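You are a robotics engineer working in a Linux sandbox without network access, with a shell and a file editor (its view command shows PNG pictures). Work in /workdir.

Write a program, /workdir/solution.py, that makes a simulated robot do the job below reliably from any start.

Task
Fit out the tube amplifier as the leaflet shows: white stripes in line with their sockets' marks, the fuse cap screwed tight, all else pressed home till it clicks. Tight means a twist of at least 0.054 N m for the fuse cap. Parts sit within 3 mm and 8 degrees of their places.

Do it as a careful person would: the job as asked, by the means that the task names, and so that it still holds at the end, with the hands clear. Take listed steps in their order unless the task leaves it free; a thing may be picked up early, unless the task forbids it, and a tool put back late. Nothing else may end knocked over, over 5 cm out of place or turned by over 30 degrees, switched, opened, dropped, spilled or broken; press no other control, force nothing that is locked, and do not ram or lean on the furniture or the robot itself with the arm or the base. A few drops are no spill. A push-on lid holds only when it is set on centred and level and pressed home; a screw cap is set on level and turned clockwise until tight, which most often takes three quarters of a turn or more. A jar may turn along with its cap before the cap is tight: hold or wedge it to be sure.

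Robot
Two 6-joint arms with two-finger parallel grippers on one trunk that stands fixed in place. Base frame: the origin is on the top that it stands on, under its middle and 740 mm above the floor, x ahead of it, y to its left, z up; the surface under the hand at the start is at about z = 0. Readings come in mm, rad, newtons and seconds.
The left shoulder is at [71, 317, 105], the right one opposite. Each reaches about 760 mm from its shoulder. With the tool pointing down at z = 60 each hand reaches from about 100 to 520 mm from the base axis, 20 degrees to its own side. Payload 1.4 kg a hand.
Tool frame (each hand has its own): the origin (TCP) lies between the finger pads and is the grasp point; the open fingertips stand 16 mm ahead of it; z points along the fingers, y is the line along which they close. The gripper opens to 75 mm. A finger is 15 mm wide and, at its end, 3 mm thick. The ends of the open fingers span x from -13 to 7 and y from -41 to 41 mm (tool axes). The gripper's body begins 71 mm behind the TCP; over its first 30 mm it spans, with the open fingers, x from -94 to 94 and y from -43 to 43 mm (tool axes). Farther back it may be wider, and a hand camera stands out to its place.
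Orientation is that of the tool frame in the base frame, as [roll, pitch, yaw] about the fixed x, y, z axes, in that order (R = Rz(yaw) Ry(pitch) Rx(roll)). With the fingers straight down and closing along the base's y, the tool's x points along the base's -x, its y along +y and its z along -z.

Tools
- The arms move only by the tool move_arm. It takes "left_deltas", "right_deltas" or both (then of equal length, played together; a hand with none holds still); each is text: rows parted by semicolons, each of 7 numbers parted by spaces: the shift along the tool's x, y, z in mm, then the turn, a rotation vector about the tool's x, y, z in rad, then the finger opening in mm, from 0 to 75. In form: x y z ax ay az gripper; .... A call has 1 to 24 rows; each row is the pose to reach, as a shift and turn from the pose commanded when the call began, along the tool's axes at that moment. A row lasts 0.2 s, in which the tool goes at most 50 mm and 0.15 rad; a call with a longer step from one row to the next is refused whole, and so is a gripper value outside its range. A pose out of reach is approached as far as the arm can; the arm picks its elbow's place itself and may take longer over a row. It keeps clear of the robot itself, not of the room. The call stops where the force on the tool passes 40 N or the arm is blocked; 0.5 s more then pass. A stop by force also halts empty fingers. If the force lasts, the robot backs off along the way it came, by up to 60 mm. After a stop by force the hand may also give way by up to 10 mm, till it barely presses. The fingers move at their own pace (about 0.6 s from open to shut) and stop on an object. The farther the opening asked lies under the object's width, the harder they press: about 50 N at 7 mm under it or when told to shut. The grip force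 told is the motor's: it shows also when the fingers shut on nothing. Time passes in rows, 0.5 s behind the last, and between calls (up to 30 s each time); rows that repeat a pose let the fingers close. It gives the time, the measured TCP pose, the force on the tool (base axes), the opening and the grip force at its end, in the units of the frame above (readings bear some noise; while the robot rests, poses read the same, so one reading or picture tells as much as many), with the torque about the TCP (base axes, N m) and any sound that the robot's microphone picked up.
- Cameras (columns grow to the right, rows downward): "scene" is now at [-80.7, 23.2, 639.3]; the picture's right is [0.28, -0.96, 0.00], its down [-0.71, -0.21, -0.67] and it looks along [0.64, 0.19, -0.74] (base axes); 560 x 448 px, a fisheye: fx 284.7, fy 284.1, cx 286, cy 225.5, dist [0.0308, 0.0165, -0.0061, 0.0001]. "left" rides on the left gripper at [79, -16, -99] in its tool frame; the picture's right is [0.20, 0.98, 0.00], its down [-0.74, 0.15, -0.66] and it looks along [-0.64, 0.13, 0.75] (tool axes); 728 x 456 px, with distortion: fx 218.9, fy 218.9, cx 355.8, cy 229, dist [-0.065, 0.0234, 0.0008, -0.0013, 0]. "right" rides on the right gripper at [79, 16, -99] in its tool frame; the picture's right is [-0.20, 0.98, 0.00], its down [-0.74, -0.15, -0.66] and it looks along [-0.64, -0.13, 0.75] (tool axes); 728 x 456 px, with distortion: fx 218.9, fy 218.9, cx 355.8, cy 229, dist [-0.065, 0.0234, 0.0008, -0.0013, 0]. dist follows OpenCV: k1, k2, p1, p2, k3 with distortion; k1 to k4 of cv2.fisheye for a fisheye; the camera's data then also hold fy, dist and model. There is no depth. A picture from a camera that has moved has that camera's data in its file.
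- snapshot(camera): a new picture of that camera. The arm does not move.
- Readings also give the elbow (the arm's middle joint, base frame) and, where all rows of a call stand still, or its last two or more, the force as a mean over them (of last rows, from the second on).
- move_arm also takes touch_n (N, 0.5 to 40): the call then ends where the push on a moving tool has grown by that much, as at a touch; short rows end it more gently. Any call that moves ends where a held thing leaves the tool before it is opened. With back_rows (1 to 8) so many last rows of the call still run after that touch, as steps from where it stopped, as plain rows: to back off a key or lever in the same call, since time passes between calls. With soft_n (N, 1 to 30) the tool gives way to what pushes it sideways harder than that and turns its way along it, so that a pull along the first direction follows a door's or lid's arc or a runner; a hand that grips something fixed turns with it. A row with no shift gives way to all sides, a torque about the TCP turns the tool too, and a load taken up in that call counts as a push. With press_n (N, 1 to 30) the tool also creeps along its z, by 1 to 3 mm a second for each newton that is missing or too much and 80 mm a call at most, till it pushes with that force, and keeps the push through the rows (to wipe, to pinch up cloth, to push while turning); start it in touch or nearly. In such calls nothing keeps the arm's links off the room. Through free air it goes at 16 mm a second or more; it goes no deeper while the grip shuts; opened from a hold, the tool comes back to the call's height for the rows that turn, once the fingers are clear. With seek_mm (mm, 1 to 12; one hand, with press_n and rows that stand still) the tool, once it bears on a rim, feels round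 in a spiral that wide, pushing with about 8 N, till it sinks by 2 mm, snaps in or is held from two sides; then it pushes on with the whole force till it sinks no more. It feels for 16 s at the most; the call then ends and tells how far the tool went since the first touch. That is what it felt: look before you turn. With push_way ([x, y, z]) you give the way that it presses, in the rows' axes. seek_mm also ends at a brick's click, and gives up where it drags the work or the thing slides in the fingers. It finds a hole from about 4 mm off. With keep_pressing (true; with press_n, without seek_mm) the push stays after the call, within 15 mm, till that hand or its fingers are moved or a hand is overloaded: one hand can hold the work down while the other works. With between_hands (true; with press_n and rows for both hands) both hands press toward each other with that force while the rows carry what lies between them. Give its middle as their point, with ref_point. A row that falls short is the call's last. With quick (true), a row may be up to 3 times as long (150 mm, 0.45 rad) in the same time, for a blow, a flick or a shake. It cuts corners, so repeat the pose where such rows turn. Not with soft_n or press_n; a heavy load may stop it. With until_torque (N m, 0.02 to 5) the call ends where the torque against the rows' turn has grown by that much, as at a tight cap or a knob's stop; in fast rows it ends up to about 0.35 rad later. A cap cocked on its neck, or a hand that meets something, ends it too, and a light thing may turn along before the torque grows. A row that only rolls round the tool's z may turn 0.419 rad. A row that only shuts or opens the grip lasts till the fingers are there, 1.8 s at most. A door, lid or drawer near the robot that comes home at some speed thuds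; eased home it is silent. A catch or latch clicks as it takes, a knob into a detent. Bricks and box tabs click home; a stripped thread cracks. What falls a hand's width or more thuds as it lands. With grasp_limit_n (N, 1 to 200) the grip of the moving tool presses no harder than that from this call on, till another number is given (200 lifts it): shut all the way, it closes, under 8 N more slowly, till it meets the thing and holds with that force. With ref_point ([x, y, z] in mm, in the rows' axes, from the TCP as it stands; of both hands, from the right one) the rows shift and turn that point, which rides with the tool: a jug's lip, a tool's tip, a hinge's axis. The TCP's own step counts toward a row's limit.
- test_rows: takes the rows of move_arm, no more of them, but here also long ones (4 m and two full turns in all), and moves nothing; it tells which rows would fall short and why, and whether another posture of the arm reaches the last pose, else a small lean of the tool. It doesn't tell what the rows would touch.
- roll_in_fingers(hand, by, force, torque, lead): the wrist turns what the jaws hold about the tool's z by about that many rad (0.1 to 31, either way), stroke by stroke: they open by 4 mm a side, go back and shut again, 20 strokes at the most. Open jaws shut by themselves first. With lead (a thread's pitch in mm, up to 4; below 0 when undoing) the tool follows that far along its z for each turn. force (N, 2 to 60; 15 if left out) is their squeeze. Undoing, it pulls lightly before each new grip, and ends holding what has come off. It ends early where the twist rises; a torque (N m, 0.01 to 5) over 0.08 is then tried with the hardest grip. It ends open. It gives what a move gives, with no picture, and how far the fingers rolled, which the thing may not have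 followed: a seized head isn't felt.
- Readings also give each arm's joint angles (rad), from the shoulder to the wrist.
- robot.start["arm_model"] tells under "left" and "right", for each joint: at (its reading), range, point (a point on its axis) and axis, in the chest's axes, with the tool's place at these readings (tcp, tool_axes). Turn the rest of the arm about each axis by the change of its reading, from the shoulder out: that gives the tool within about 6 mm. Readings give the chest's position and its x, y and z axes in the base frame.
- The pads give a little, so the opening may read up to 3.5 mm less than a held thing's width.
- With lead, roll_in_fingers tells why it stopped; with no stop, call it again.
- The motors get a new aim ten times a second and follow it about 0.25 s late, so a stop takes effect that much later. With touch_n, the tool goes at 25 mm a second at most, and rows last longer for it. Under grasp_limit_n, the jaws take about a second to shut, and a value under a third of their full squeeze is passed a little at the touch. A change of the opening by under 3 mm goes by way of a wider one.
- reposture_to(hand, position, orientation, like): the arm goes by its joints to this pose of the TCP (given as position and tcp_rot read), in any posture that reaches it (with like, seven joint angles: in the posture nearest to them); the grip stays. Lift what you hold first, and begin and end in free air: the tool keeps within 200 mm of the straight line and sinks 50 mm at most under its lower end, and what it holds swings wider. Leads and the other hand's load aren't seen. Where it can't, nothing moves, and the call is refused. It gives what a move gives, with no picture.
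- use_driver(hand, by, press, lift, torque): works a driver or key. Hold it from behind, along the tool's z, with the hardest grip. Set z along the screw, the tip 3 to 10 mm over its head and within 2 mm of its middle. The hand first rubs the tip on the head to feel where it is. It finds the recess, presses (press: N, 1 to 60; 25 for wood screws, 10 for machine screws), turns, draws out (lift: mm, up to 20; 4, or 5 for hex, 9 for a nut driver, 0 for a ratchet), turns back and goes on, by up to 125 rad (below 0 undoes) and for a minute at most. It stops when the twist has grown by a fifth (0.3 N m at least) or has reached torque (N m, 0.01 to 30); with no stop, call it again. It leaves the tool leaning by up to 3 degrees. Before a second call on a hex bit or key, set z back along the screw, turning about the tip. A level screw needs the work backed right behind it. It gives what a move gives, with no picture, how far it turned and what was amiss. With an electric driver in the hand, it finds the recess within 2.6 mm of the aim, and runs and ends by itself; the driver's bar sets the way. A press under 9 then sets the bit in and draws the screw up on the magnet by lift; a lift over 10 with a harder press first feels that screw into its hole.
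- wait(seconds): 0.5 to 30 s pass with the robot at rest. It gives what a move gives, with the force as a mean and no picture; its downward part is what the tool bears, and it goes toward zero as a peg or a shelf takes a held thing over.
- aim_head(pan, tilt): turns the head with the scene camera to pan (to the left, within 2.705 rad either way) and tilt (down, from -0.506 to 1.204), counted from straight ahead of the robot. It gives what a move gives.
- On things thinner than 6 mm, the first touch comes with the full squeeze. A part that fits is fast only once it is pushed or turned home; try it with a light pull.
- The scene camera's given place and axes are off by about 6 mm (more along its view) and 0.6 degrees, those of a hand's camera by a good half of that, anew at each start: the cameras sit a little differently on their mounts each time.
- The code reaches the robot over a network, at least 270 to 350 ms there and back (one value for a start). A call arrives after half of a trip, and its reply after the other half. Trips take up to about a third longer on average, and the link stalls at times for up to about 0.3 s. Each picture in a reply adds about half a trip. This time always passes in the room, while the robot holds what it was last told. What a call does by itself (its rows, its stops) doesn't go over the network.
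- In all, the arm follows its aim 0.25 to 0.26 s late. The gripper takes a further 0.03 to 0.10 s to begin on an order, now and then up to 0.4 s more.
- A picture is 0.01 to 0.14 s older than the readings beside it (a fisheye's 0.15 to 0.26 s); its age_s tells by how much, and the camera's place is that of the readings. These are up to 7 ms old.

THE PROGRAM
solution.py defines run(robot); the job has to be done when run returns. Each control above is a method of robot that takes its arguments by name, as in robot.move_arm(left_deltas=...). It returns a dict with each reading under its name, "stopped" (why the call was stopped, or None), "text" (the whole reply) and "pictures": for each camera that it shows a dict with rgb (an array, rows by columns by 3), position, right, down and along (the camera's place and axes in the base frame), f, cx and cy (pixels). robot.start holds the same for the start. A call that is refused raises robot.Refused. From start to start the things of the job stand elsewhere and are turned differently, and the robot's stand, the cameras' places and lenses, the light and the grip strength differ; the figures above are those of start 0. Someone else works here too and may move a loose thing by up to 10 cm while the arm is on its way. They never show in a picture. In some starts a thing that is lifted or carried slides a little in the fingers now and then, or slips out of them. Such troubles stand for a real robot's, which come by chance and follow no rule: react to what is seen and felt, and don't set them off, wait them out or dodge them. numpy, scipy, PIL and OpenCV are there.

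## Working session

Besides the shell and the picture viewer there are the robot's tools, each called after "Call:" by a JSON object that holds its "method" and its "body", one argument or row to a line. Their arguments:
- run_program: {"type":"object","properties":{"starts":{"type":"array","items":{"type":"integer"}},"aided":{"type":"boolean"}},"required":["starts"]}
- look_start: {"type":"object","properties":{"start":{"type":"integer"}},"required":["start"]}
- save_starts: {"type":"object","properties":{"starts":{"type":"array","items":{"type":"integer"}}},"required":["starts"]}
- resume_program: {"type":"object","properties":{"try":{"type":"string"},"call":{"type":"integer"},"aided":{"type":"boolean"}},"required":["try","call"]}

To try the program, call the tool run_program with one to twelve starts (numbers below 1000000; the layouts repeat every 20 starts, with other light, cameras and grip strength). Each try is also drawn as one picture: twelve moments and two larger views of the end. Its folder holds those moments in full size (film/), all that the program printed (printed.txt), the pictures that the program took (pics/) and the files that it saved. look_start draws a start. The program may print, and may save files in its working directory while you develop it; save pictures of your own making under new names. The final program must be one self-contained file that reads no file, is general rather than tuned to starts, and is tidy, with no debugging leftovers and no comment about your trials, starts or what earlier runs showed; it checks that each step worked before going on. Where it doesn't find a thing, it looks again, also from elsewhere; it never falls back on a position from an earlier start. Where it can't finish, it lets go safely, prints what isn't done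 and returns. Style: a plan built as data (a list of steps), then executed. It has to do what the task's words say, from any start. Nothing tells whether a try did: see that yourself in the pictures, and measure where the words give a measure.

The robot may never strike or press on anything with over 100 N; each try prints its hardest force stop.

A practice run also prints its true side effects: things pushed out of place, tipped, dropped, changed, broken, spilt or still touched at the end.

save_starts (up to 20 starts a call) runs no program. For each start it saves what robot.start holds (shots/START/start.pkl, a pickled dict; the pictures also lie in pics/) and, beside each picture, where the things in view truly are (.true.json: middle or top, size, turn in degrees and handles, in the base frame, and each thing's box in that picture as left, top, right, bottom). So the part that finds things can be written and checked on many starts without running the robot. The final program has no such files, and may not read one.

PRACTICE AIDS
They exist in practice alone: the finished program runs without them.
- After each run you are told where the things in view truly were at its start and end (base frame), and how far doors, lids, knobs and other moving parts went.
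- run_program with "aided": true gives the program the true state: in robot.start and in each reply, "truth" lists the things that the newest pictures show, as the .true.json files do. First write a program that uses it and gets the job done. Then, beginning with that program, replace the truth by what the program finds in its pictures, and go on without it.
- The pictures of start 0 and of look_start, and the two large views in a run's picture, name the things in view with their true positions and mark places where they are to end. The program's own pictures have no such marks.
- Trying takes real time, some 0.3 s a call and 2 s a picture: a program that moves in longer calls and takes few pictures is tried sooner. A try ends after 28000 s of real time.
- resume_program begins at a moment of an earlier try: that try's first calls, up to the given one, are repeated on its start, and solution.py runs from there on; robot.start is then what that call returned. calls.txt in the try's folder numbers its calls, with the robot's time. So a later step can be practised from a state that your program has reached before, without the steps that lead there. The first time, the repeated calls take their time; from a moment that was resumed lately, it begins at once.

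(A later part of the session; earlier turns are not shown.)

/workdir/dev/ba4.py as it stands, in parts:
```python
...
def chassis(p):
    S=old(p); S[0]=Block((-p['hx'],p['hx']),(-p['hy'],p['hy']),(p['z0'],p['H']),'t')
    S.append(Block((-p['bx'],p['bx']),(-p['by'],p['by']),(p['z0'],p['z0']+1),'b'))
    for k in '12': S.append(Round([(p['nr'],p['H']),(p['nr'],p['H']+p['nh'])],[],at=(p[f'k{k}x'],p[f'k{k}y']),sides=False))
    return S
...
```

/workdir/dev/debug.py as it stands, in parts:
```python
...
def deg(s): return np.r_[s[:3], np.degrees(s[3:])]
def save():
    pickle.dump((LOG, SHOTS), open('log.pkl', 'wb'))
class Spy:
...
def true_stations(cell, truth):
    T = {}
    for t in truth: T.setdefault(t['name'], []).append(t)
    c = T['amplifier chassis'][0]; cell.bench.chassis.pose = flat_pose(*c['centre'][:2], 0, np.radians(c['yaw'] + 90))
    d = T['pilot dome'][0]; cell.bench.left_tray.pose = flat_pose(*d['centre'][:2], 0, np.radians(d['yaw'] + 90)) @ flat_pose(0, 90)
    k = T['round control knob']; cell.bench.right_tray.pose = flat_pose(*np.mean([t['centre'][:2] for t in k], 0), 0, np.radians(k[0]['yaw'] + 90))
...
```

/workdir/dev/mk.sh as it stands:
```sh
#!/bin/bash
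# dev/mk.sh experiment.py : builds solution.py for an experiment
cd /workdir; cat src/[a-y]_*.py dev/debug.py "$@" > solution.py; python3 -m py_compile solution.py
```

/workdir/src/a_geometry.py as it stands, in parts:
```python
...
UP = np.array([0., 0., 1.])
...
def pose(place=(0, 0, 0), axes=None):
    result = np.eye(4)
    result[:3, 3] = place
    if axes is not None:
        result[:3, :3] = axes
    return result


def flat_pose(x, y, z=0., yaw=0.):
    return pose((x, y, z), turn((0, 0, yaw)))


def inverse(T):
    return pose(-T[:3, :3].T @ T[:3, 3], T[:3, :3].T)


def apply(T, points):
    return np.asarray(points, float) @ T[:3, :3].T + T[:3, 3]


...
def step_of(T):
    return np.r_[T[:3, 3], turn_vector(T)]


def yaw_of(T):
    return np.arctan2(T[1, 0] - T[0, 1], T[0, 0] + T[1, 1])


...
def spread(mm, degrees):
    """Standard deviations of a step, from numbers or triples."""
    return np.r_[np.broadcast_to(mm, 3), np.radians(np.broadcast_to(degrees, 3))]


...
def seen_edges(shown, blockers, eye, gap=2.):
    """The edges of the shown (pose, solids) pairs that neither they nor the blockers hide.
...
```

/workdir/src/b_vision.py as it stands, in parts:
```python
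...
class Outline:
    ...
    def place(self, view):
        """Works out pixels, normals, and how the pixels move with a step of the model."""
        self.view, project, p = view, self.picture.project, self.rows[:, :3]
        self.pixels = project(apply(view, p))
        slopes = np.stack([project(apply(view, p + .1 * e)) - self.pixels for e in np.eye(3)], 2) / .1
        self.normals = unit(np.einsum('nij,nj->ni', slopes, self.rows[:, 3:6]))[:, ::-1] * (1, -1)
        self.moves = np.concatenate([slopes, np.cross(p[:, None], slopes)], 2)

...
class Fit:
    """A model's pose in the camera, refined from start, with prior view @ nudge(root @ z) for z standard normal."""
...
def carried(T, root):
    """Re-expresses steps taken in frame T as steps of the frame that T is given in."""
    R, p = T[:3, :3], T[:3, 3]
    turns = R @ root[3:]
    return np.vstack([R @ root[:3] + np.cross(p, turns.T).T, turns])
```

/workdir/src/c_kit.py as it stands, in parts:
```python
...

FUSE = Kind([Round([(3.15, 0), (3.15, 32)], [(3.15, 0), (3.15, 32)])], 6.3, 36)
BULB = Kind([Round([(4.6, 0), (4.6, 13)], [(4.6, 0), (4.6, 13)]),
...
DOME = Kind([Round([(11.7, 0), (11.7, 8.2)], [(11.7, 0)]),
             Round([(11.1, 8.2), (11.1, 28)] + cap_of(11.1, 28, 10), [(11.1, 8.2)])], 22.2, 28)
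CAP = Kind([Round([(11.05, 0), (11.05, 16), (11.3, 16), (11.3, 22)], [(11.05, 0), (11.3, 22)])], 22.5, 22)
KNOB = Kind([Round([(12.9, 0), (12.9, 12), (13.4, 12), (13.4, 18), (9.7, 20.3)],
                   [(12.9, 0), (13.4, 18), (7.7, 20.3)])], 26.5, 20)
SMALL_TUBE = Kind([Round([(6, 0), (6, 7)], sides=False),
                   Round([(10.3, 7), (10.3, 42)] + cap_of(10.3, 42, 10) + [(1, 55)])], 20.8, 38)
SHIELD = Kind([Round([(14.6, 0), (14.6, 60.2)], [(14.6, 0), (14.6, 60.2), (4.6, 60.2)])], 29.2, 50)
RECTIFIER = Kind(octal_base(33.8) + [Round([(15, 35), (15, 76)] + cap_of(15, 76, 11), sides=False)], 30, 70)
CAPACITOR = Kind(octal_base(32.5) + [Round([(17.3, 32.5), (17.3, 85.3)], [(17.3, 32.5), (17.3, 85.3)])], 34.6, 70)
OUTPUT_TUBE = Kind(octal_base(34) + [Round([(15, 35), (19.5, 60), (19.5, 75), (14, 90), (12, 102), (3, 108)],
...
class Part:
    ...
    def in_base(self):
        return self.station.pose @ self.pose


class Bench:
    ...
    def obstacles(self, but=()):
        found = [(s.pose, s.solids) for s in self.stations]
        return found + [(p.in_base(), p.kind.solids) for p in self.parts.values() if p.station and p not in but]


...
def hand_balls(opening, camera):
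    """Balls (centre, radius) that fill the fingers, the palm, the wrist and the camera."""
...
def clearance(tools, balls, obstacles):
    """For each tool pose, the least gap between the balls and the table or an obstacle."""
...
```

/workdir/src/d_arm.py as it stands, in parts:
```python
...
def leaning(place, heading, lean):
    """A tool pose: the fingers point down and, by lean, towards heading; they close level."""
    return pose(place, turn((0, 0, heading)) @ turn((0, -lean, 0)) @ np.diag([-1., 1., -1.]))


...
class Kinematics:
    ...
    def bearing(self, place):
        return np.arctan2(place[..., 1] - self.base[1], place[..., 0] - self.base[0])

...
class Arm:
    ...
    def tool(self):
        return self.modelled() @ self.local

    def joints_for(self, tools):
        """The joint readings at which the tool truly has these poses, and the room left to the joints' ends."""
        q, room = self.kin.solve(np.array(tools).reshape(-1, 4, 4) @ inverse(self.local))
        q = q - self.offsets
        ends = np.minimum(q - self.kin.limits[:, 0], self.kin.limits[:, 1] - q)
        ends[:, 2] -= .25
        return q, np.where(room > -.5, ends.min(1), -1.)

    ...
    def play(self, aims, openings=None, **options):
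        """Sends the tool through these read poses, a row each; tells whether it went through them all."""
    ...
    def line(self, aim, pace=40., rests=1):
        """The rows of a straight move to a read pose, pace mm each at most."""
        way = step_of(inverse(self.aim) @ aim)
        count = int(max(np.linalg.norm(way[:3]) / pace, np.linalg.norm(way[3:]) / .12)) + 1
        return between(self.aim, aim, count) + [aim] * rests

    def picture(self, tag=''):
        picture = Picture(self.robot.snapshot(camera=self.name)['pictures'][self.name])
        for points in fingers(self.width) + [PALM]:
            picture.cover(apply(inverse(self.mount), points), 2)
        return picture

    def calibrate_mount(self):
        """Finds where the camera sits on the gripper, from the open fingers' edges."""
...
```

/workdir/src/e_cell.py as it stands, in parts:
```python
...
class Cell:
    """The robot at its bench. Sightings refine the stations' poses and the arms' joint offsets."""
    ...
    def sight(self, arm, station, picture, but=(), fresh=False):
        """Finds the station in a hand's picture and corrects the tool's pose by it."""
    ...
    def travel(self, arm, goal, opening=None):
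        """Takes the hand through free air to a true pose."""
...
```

```bash
cd /workdir; python3 - <<'EOF'
s=open('src/c_kit.py').read()
for a,b in [('6.3, 36)','6.3, 28)'),('11, 31)','11, 21)'),('22.2, 28)','22.2, 20)'),('22.5, 22)','22.5, 14)'),('26.5, 20)','26.5, 13)'),('20.8, 38)','20.8, 30)'),('29.2, 50)','29.2, 42)'),('30, 70)','30, 60)'),('34.6, 70)','34.6, 62)'),('39, 70)','39, 66)')]:
    assert a in s; s=s.replace(a,b)
open('src/c_kit.py','w').write(s)
EOF
cat > dev/exp.py <<'EOF'
PAD = np.array([-.5, 0, 8.])
def grip_pose(part_pose, kind, heading, lean):
    T = leaning((0, 0, 0), heading, lean)
    T[:3, 3] = apply(part_pose, (0, 0, kind.grip_at)) - T[:3, :3] @ PAD
    return T
def up(T, h): return pose((0, 0, h)) @ T
def best_heading(cell, arm, part, at, lean, rise, loaded):
    b = arm.kin.bearing(at[:3, 3]); offs = np.radians(np.arange(-90, 91, 10))
    G = np.array([grip_pose(at, part.kind, b + o, lean) for o in offs])
    room = np.minimum(arm.joints_for(G)[1], arm.joints_for([up(T, rise) for T in G])[1])
    gap = clearance(G, hand_balls(part.kind.width + 14, arm.mount[:3, 3]), [o for o in cell.bench.obstacles([part])])
    score = np.minimum(gap, 12) - 4 * np.abs(offs) - 100 * (room < .05)
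    k = np.argmax(score); return score[k], b + offs[k], gap[k], room[k]
def plan(cell, arm, part, leans):
    seat = cell.bench.chassis.pose @ part.seat; out = []
    for lean in np.radians(leans):
        a = best_heading(cell, arm, part, part.in_base(), lean, 40, False); b = best_heading(cell, arm, part, seat, lean, 40 + (45 if part.kind is SHIELD else 0), True)
        out.append((a[0] + b[0] - 6 * lean, lean, a, b))
    o = max(out, key=lambda o: o[0]); print(part.name, 'lean', np.degrees(o[1]).round(), np.array(o[2]), np.array(o[3]))
    return o[1], o[2][1], o[3][1]
def shift(arm, goal, pace=8., **kw):
    """Moves by the difference between goal and the present true pose."""
    d = inverse(arm.tool) @ goal
    return arm.play(arm.line(arm.aim @ d, pace), **kw)
def settle(arm, goal, tol=.4, tries=4, pace=8.):
    for k in range(tries):
        e = goal[:3, 3] - arm.tool[:3, 3]
        if k and np.hypot(*e[:2]) < tol and abs(e[2]) < 1: break
        shift(arm, goal, pace)
    print('   settle', k, goal[:3, 3] - arm.tool[:3, 3])
def look(cell, arm, station, tag, but=(), fresh=False):
    p = arm.picture(tag); before = arm.tool
    f = cell.sight(arm, station, p, but, fresh)
    p.shot.update(view=f.view, station=station.name)
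    print('   look', robot_n(cell), tag, 'support %.2f n %d' % (f.support, f.count), deg(step_of(inverse(before) @ arm.tool)))
    return p
def robot_n(cell): return cell.robot.n
def fit_hold(arm, pic):
    ed = lambda v: seen_edges([(np.eye(4), arm.held.kind.solids)], [], inverse(v)[:3, 3], 1.)
    at = inverse(arm.hold) @ pose(PAD)
    root = carried(at, np.diag(spread((1.5, .5, 1.), (1., 3., .01))))
    f = Fit(pic, inverse(arm.mount) @ arm.hold, ed, root)
    new = arm.mount @ f.view
    print('   hold support %.2f n %d' % (f.support, f.count), 'foot', arm.hold[:3, 3], '->', new[:3, 3], 'axis', np.degrees(arm.hold[:2, 2]), '->', np.degrees(new[:2, 2]))
    pic.shot.update(hold_fit=new)
    if f.support > .4: arm.hold = new
def pick(cell, arm, part, heading, lean, force=20):
    st = part.station; kind = part.kind
    G = lambda: grip_pose(part.in_base(), kind, heading, lean)
    clear = kind.height - kind.grip_at + 9 + 15
    cell.travel(arm, up(G(), clear), min(75, kind.width + 18))
    look(cell, arm, st, part.name + ' hover', fresh=True)
    shift(arm, up(G(), 8)); look(cell, arm, st, part.name + ' near')
    settle(arm, G(), .6, 3)
    arm.play([arm.aim] * 6, 0, grasp_limit_n=force); print('   width', arm.width, arm.reply[arm.name + '_grip_force'], arm.force)
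    look(cell, arm, st, part.name + ' shut', but=[part])
    hold = inverse(arm.tool) @ part.in_base(); c = apply(hold, (0, 0, kind.grip_at)); print('   off centre', c - PAD)
    arm.hold = pose((0, -c[1], 0)) @ hold; arm.held = part; part.station = None
    shift(arm, up(arm.tool, 25), 6); print('   width', arm.width, arm.force)
    fit_hold(arm, look(cell, arm, st, part.name + ' lifted'))
def tool_for(arm, place, heading):
    """The tool's pose at which the held part stands upright at place."""
    way = yaw_of(leaning((0, 0, 0), heading, 0) @ arm.hold)
    return flat_pose(*place, way) @ inverse(arm.hold)
def foot(cell, arm, part):
    T = inverse(part.seat) @ inverse(cell.bench.chassis.pose) @ arm.tool @ arm.hold
    return np.r_[T[:3, 3], np.degrees(T[:2, 2]), np.degrees(yaw_of(T))]
def down_way(arm): return [float(v) for v in arm.tool[:3, :3].T @ -UP]
def bring(cell, arm, part, heading, rim, off=(0, 0)):
    C = cell.bench.chassis
    S = lambda h: tool_for(arm, apply(C.pose, (part.seat[0, 3] + off[0], part.seat[1, 3] + off[1], rim + h)), heading)
    cell.travel(arm, S(18))
    fit_hold(arm, look(cell, arm, C, part.name + ' over', fresh=True))
    settle(arm, S(6), .5, 2); fit_hold(arm, look(cell, arm, C, part.name + ' near'))
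    settle(arm, S(2.5)); look(cell, arm, C, part.name + ' ready'); print('   foot', foot(cell, arm, part))
def press(cell, arm, part, n, rows=12, **kw):
    arm.play([arm.aim] * rows, press_n=n, push_way=down_way(arm), **kw); print('   pressed', n, 'foot', foot(cell, arm, part), arm.force, arm.width)
def release(cell, arm, part):
    C = cell.bench.chassis
    press(cell, arm, part, 1, 12)
    z = foot(cell, arm, part)[2]
    arm.play([arm.aim] * 3, part.kind.width + 12)
    part.station, part.pose = C, part.seat @ pose((0, 0, z)); arm.held = None
    shift(arm, up(arm.tool, part.kind.height - part.kind.grip_at + 25), 10); arm.aim = arm.read.copy()
    p = look(cell, arm, C, part.name + ' left', but=[part])
    print('   truth', [(t['name'], t['centre'], t['foot_top_z'], t['yaw'], t['tilt']) for t in p.shot['truth'] or [] if np.hypot(*(np.array(t['centre'][:2]) - part.in_base()[:2, 3])) < 12], part.in_base()[:3, 3])
def begin(robot):
    robot = Spy(robot); cell = Cell(robot); true_stations(cell, robot.start['truth'])
    for arm, p in ((cell.left, (190, 340, 130)), (cell.right, (200, -100, 150))):
        cell.travel(arm, leaning(p, arm.kin.bearing(np.array(p)), .15), 75)
        print('mount', arm.calibrate_mount(), arm.mount[:3, 3])
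    cell.travel(cell.right, leaning((190, -250, 160), .3, .2))
    return cell
EOF
cat > dev/e4.py <<'EOF'
def run(robot):
    try:
        cell = begin(robot); B = cell.bench; L = cell.left
        for name, rim in [('bulb', 55.6), ('fuse', 66), ('dome', 74), ('small tube 1', 59.6), ('shield 1', 102)]:
            part = B.parts[name]
            lean, h0, h1 = plan(cell, L, part, range(0, 35, 5))
            pick(cell, L, part, h0, lean)
            bring(cell, L, part, h1, rim)
            for n in (3, 6, 10, 15):
                press(cell, L, part, n, 10)
                if 'click' in L.reply['text']: break
            fit_hold(L, look(cell, L, B.chassis, name + ' in')); print('   foot', foot(cell, L, part))
            release(cell, L, part)
    finally:
        save()
EOF
dev/mk.sh dev/exp.py dev/e4.py
```

```text
(no output)
```

Call:
{"method": "run_program", "body": {
  "starts": [7],
  "aided": true
}}

```text
start 7: the program ran to its end; ended at 251 s after 148 calls; force stops 0; side effects: none; picture: runs/006_start7/film.png
truly, at the start (base frame, mm): amplifier chassis middle [331.0, 179.0, 54.0], turned -86.0 degrees; glass fuse middle [250.0, 583.0, 24.0], turned -89.0 degrees; fuse cap middle [251.0, 523.0, 20.0], turned -89.0 degrees; pilot dome middle [252.0, 403.0, 27.0], turned -89.0 degrees; round control knob middle [253.0, -204.0, 18.0], turned -94.0 degrees; round control knob middle [248.0, -284.0, 18.0], turned -94.0 degrees; small tube middle [320.0, 564.0, 38.0], turned -89.0 degrees; small tube middle [321.0, 494.0, 38.0], turned -89.0 degrees; small tube middle [322.0, 424.0, 38.0], turned -89.0 degrees; tube shield middle [390.0, 564.0, 38.0], turned -89.0 degrees; tube shield middle [391.0, 494.0, 38.0], turned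 -89.0 degrees; tube shield middle [392.0, 424.0, 38.0], turned -89.0 degrees; rectifier tube middle [341.0, -165.0, 54.0], turned -59.0 degrees; can capacitor middle [337.0, -225.0, 54.0], turned -144.0 degrees; output tube middle [333.0, -280.0, 64.0], turned -119.0 degrees; output tube middle [329.0, -334.0, 64.0], turned -34.0 degrees
truly, at the end (base frame, mm): amplifier chassis middle [331.0, 179.0, 54.0], turned -86.0 degrees; glass fuse middle [264.0, 285.0, 62.0], turned -150.0 degrees; pilot dome middle [268.0, 220.0, 65.0], turned -141.0 degrees; round control knob middle [253.0, -204.0, 18.0], turned -94.0 degrees; round control knob middle [248.0, -284.0, 18.0], turned -94.0 degrees; small tube middle [320.0, 563.0, 38.0], turned -89.0 degrees; small tube middle [321.0, 494.0, 38.0], turned -89.0 degrees; small tube middle [321.0, 189.0, 75.0], turned -139.0 degrees; tube shield middle [390.0, 564.0, 38.0], turned -89.0 degrees; tube shield middle [391.0, 494.0, 38.0], turned -89.0 degrees; tube shield middle [321.0, 189.0, 76.0], turned -136.0 degrees; rectifier tube middle [341.0, -165.0, 54.0], turned -59.0 degrees; can capacitor middle [337.0, -225.0, 54.0], turned -144.0 degrees; output tube middle [333.0, -280.0, 64.0], turned -119.0 degrees; output tube middle [329.0, -334.0, 64.0], turned -34.0 degrees; amplifier parts board middle [335.0, -250.0, 11.0], turned -94.0 degrees
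63   0.39  -0.49 -52.18]
   pressed 1 foot [ -0.41   1.08   2.37   0.9   -0.74 -52.24] [-2.38  0.68  5.96] 19.3
   look 121 small tube 1 left support 0.66 n 1013 [ 0.28  0.2   0.97  0.01  0.16 -0.3 ]
   truth [('small tube', [321.0, 189.0, 75.0], [47.0, 102.0], -139.0, 0)] [315.85 186.18  48.37]
shield 1 lean 5.0 [12.    0.36 21.63  0.36] [11.33 -0.42 11.33  0.09]
   look 123 shield 1 hover support 0.78 n 876 [ 0.7   0.82 -1.29  0.36  0.08  0.04]
   look 125 shield 1 near support 0.76 n 791 [-0.48  0.76 -0.01  0.03 -0.06 -0.19]
   settle 2 [0.29 0.65 1.67]
   width 28.8 16.4 [-0.03  0.16  0.13]
   look 130 shield 1 shut support 0.77 n 650 [-0.14 -1.22  0.39 -0.03 -0.01  0.22]
   off centre [-0.55  0.69 -1.82]
   width 28.8 [-2.3  0.  -2.7]
   look 132 shield 1 lifted support 0.78 n 729 [ 0.12  1.35  0.02 -0.16 -0.06 -0.26]
   hold support 0.76 n 168 foot [ 2.54 -0.24 48.03] -> [ 2.31 -0.02 48.85] axis [-4.9   0.33] -> [-5.73  0.75]
   look 134 shield 1 over support 0.69 n 1089 [ 0.49 -0.19 -0.75 -0.62  0.23  0.13]
   hold support 0.71 n 167 foot [ 2.31 -0.02 48.85] -> [ 2.61  0.18 49.31] axis [-5.73  0.75] -> [-6.53  0.46]
   settle 1 [ 0.5  -0.48  0.59]
   look 137 shield 1 near support 0.68 n 1025 [-0.31  0.25  0.25 -0.15  0.08  0.01]
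   hold support 0.70 n 169 foot [ 2.61  0.18 49.31] -> [ 2.39  0.22 49.26] axis [-6.53  0.46] -> [-6.28  0.44]
   settle 1 [ 0.15  0.01 -0.91]
   look 139 shield 1 ready support 0.68 n 1025 [ 0.2  -0.74  0.02  0.08 -0.09  0.21]
   foot [ -0.49  -0.82  59.38  -0.22   0.28 -48.17]
   pressed 3 foot [  1.03  -1.07  32.16  -0.22   0.28 -48.17] [ 2.62 -1.56  1.94] 28.8
   pressed 6 foot [  2.91  -1.94  12.82  -0.89   0.74 -48.13] [ 1.28 -1.01  3.23] 28.8
   pressed 10 foot [  5.67  -4.6   10.56  -2.15   1.55 -48.16] [ 0.66 -0.67  9.74] 28.8
   [143 move_arm] None | heard: snap
   pressed 15 foot [  2.93  -2.26 -11.6   -1.43   1.19 -47.92] [-0.21 -0.28 11.67] 28.8
   look 144 shield 1 in support 0.61 n 851 [-0.46  0.86 -0.17 -0.03 -0.26 -0.15]
   hold support 0.35 n 162 foot [ 2.39  0.22 49.26] -> [ 0.43  2.25 47.98] axis [-6.28  0.44] -> [-3.44 -1.2 ]
   foot [  3.91  -1.79 -11.34  -1.67   1.3  -47.77]
   pressed 1 foot [  3.98  -1.69 -12.14  -1.63   1.4  -47.73] [-2.53  0.38  4.62] 29.0
   look 148 shield 1 left support 0.63 n 948 [ 0.25  0.27  0.43 -0.08  0.07 -0.1 ]
   truth [('small tube', [321.0, 189.0, 75.0], [47.0, 102.0], -139.0, 0), ('tube shield', [321.0, 189.0, 76.0], [46.0, 107.0], -136.0, 0)] [315.39 186.56  33.86]
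```

```bash
cd /workdir; d=$(ls -d runs/* | tail -1); head -c 9000 $d/printed.txt
```

```text
mount True [ 73.92 -19.15 -99.53]
mount True [  79.9    16.19 -100.22]
bulb lean 0.0 [5.2  0.71 5.2  0.41] [ 5.9  -0.37  5.9   0.26]
   look 7 bulb hover support 0.71 n 750 [ 4.39 -6.31  0.    2.62  1.74  0.7 ]
   look 9 bulb near support 0.69 n 682 [ 0.65 -0.85  0.02  0.07  0.13 -0.01]
   settle 1 [ 0.26 -0.03  0.27]
   width 10.2 18.1 [ 0.24 -0.19  0.14]
   look 12 bulb shut support 0.72 n 632 [-0.24  0.21  0.27 -0.07  0.01 -0.03]
   off centre [-1.   -1.22 -1.46]
   width 10.2 [-0.1 -1.7 -1.8]
   look 14 bulb lifted support 0.74 n 690 [-0.22  1.1  -0.02  0.03 -0.11 -0.12]
   hold support 0.74 n 21 foot [-1.59 -0.08 27.54] -> [-2.57 -0.66 27.83] axis [0.23 0.21] -> [2.61 0.62]
   look 16 bulb over support 0.71 n 748 [-0.64  2.49 -1.14 -1.    0.27 -0.18]
   hold support 0.81 n 18 foot [-2.57 -0.66 27.83] -> [-2.94 -0.41 27.47] axis [2.61 0.62] -> [2.24 0.47]
   settle 1 [ 0.49 -0.38  0.52]
   look 19 bulb near support 0.70 n 655 [-0.25  0.37  0.3  -0.2   0.1   0.  ]
   hold support 0.67 n 20 foot [-2.94 -0.41 27.47] -> [-2.59 -0.27 27.38] axis [2.24 0.47] -> [0.89 0.35]
   settle 3 [0.79 0.3  0.76]
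   look 24 bulb ready support 0.70 n 632 [ 0.12 -0.54 -0.38  0.04 -0.01  0.1 ]
   foot [ -1.25  -0.87  11.73   0.23   0.38 -64.93]
   [25 move_arm] None | heard: snap
   pressed 3 foot [  0.93  -1.04   0.57   0.02   0.48 -64.93] [ 0.22 -0.47  2.63] 9.8
   pressed 6 foot [  0.94  -0.95   0.38   0.02   0.49 -64.93] [ 1.02 -1.07  7.48] 9.8
   pressed 10 foot [  1.15  -1.08  -1.03  -0.03   0.51 -64.93] [ 1.64 -1.24 11.37] 9.8
   pressed 15 foot [  1.16  -1.11  -1.23  -0.24   0.61 -64.93] [ 2.02 -1.87 15.91] 9.8
   look 29 bulb in support 0.69 n 595 [ 0.53  0.1  -0.57  0.04  0.04 -0.06]
   hold support 0.63 n 14 foot [-2.59 -0.27 27.38] -> [-4.05  0.1  26.99] axis [0.89 0.35] -> [2.81 0.03]
   foot [  2.18  -1.09  -0.28  -2.05   1.15 -64.85]
   pressed 1 foot [  2.17  -1.09   0.32  -2.05   1.15 -64.86] [-0.1  -0.59  5.45] 9.8
   look 33 bulb left support 0.72 n 678 [-0.53  0.8   0.98  0.11 -0.09 -0.15]
   truth [('pilot bulb', [268.0, 220.0, 60.0], [46.0, 74.0], -151.0, 0)] [263.13 215.8   46.32]
fuse lean 0.0 [8.2  0.99 8.2  0.32] [ 3.99 -0.1   3.99  0.25]
   look 35 fuse hover support 0.68 n 775 [0.69 0.67 1.11 0.87 0.56 0.2 ]
   look 37 fuse near support 0.66 n 657 [-0.24  0.24  0.17  0.18  0.14 -0.14]
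   settle 2 [-0.22  0.98  0.67]
   width 5.1 23.6 [-0.07  0.36 -0.14]
   look 42 fuse shut support 0.67 n 608 [ 0.04 -0.05  0.08 -0.01 -0.06 -0.01]
   off centre [-0.54  0.68 -1.16]
   width 5.1 [-0.1  0.3 -0.5]
   look 44 fuse lifted support 0.69 n 685 [-0.24  0.37  0.3  -0.11 -0.14  0.05]
   hold support 0.59 n 15 foot [-1.17 -0.16 34.84] -> [-2.08 -0.34 34.79] axis [0.26 0.33] -> [1.13 0.51]
   look 46 fuse over support 0.72 n 1052 [ 0.35  0.28 -0.82 -0.46 -0.   -0.01]
   hold support 0.00 n 0 foot [-2.08 -0.34 34.79] -> [-4.75  0.2  34.26] axis [1.13 0.51] -> [ 3.79 -0.01]
   settle 1 [ 0.02 -0.44 -0.11]
   look 49 fuse near support 0.73 n 1020 [-0.47  0.25  0.29 -0.18  0.14  0.08]
   hold support 0.89 n 12 foot [-2.08 -0.34 34.79] -> [-2.   -0.16 34.76] axis [1.13 0.51] -> [1.02 0.32]
   settle 3 [0.13 0.21 0.2 ]
   look 54 fuse ready support 0.73 n 1003 [ 0.24 -0.71 -0.36  0.11 -0.04  0.09]
   foot [ -0.49  -1.02  20.67   0.02   0.26 -64.96]
   pressed 3 foot [ -0.13  -0.55   2.22  -0.15   0.29 -64.97] [ 1.07 -0.17  1.83] 5.1
   pressed 6 foot [  0.36  -0.37   0.11  -0.27   0.3  -64.85] [ 1.73 -0.57  7.04] 5.1
   pressed 10 foot [  0.42  -0.4   -0.2   -0.55   0.34 -64.85] [ 1.55 -0.95 11.22] 5.1
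   pressed 15 foot [  0.45  -0.51  -0.41  -0.95   0.4  -64.85] [ 2.01 -0.65 15.75] 5.1
   look 59 fuse in support 0.72 n 926 [ 0.04  0.06 -0.74 -0.07 -0.1   0.07]
   hold support 0.00 n 0 foot [-2.   -0.16 34.76] -> [-6.92 -0.31 34.11] axis [1.02 0.32] -> [5.97 0.51]
   foot [  0.49  -0.42   0.34  -1.06   0.34 -64.92]
   pressed 1 foot [  0.49  -0.38   0.84  -0.9    0.26 -64.92] [-0.82 -0.52  5.47] 5.1
   look 63 fuse left support 0.73 n 941 [-0.47  0.34  1.06  0.11 -0.03 -0.14]
   truth [('glass fuse', [264.0, 285.0, 62.0], [46.0, 78.0], -150.0, 0)] [259.89 281.44  48.84]
dome lean 0.0 [12.    0.5  12.    0.44] [10.18 -0.39 10.18  0.29]
   look 65 dome hover support 0.80 n 639 [ 0.29  0.81  0.44  0.48 -0.37 -0.05]
   look 67 dome near support 0.75 n 499 [-0.98 -0.29  0.86 -0.    0.01 -0.06]
   settle 1 [-0.41  0.06  0.64]
   width 22.2 16.4 [0.17 0.54 0.47]
   look 70 dome shut support 0.80 n 395 [-0.39 -1.   -0.44  0.02 -0.05  0.15]
   off centre [ 0.15 -0.06 -1.01]
   width 22.2 [-3.  -0.3 -1.7]
   look 72 dome lifted support 0.82 n 429 [ 0.33  1.51 -0.37  0.02 -0.11 -0.17]
   hold support 0.79 n 59 foot [-0.45  0.01 26.99] -> [-0.41  0.03 26.89] axis [ 0.27 -0.01] -> [ 0.49 -0.22]
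   look 74 dome over support 0.71 n 808 [ 0.22  1.23 -0.76 -0.73  0.05 -0.09]
   hold support 0.50 n 63 foot [-0.41  0.03 26.89] -> [-0.45  0.31 27.41] axis [ 0.49 -0.22] -> [ 3.58 -0.42]
   settle 1 [ 0.27 -0.58  1.76]
   look 77 dome near support 0.68 n 688 [-1.07 -1.06  0.06  0.05 -0.    0.21]
   hold support 0.56 n 63 foot [-0.45  0.31 27.41] -> [-1.05  0.08 27.68] axis [ 3.58 -0.42] -> [ 5.58 -0.33]
   settle 3 [ 0.46  1.05 -0.17]
   look 82 dome ready support 0.68 n 670 [-0.28  1.22 -0.   -0.07 -0.08 -0.26]
   foot [  0.3   -0.    30.64  -0.05  -0.09 -54.31]
   pressed 3 foot [  2.13   0.63   8.94  -0.6    0.12 -54.32] [ 0.99 -0.11  1.61] 22.2
   [84 move_arm] None | heard: snap
   pressed 6 foot [ -0.11   0.66  -0.5   -0.    -0.11 -54.26] [ 0.6  -0.77  5.51] 22.3
   pressed 10 foot [ -0.21   0.77  -0.8   -0.    -0.11 -54.26] [ 1.95 -1.35 11.  ] 22.2
   pressed 15 foot [ -0.33   1.05  -1.1   -0.11  -0.06 -54.14] [ 3.02 -1.93 15.4 ] 22.2
   look 87 dome in support 0.65 n 587 [ 1.07 -0.95 -1.08 -0.02  0.33  0.2 ]
   hold support 0.70 n 54 foot [-1.05  0.08 27.68] -> [-2.82  0.2  27.53] axis [ 5.58 -0.33] -> [ 4.98 -0.15]
   foot [ -0.1    0.03   0.06   0.81  -0.31 -54.44]
   pressed 1 foot [ -0.1   -0.06   0.65   0.81  -0.32 -54.5 ] [ 0.49 -0.64  5.34] 22.2
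   look 91 dome left support 0.69 n 713 [-1.35  0.52  1.23  0.06 -0.24 -0.07]
   truth [('pilot dome', [268.0, 220.0, 65.0], [46.0, 84.0], -141.0, 0)] [263.36 216.22  46.65]
small tube 1 lean 5.0 [12.    0.45 12.12  0.46] [10.43 -0.42 10.43  0.32]
   look 93 small tube 1 hover support 0.80 n 791 [ 0.66  1.29 -0.63  0.24  0.07 -0.02]
   look 95 small tube 1 near support 0.78 n 709 [-0.5   0.06  0.27  0.01 -0.06 -0.12]
   settle 2 [-0.13 -0.33  1.09]
   width 19.3 16.0 [0.08 0.05 0.01]
   look 100 small tube 1 shut support 0.80 n 605 [-0.24 -0.47 -0.2   0.05  0.01  0.09]
   off centre [ 0.01 -0.23 -2.21]
   width 19.3 [-0.9 -1.  -1.1]
   look 102 small tube 1 lifted support 0.81 n 650 [ 0.25 -0.21  0.17 -0.05  0.02  0.01]
   hold support 0.75 n 16 foot [ 1.99 -0.12 35.68] -> [ 1.62 -0.22 35.37] axis [-4.74  0.24] -> [-3.63  1.48]
   look 104 small tube 1 over support 0.66 n 977 [ 0.37  1.27 -0.29 -0.7   0.2   0.13]
   hold support 0.72 n 17 foot [ 1.62 -0.22 35.37] -> [ 1.81 -0.28 35.77] axis [-3.63  1.48] -> [-3.38  1.23]
   settle 1 [-0.48 -0.61 -0.17]
   look 107 small tube 1 near support 0.64 n 969 [-0.23 -1.12 -0.18 -0.14 -0.14  0.18]
   hold support 0.69 n 15 foot [ 1.81 -0.28 35.77] -> [ 2.1  -0.01 35.16] axis [-3.38  1.23] -> [-5.41  0.75]
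   settle 3 [ 1.3  -0.44  0.54]
   look 112 small tube 1 ready support 0.65 n 960 [ 0.16  0.94  0.07  0.06  0.01 -0.13]
   foot [ -0.94   1.38  15.48  -0.03   0.07 -52.03]
   [113 move_arm] None | heard: snap
   pressed 3 foot [ -0.28   0.63   1.5    0.25   0.26 -52.28] [ 0.33 -0.75  3.08] 19.3
   pressed 6 foot [ -0.08   0.3    1.24  -0.26   0.51 -52.23] [ 1.39 -0.91  7.38] 19.3
   pressed 10 foot [  0.23   0.08   0.91  -0.62   0.68 -52.11] [ 1.47 -0.91 10.86] 19.3
   pressed 15 foot [  0.43  -0.16   0.38  -1.13   0.94 -52.12] [ 0.04 -0.41 15.02] 19.3
   look 117 small tube 1 in support 0.63 n 927 [-0.09  0.02 -0.92 -0.01 -0.09  0.16]
   hold support 0.69 n 13 foot [ 2.1  -0.01 35.16] -> [ 3.17  0.42 34.71] axis [-5.41  0.75] -> [-7.5   0.22]
   foot [ -0.32   0.75   1.63   0.39  -0.49 -52.18]
   pressed 1 foot [ -0.41   1.08   2.37   0.9   -0.74 -52.24] [-2.38  0.68  5.96] 19.3
   look 121 small tube 1 left support 0.66 n 1013 [ 0.28  0.2   0.97  0.01  0.16 -0.3 ]
   truth [('small tube', [321.0, 189.0, 75.0], [47.0, 102.0], -139.0, 0)] [315.85 186.18  48.37]
shield 1 lean 5.0 [12.    0.36 21.63  0.36] [11.33 -0.42 11.33  0.09]
   look 123 shield 1 hover support 0.78 n 876 [ 0.7   0.82 -1.29  0.36  0.08  0.04]
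   look 125 shield 1 near support 0.76 n 791 [-0.48  0.76 -0.01  0.03 -0.06 -0.19]
   settle 2 [0.29 0.65 1.67]
   width 28.8 16.4 [-0.03  0.16  0.13]
   look 130 shield 1 shut support 0.77 n 650 [-0.14 -1.22  0.39 -0.03 -0.01  0.22]
   off centre [-0.55  0.69 -1.82]
   width 28.8 [-2.3  0.  -2.7]
   look 132 shield 1 lifted support 0.78 n 729 [ 0.12  1.35  0.02 -0.16 -0.06 -0.26]
   hold support 0.76 n 168 foot [ 2.54 -0.24 48.03] -> [ 2.31 -0.02 48.85]
```

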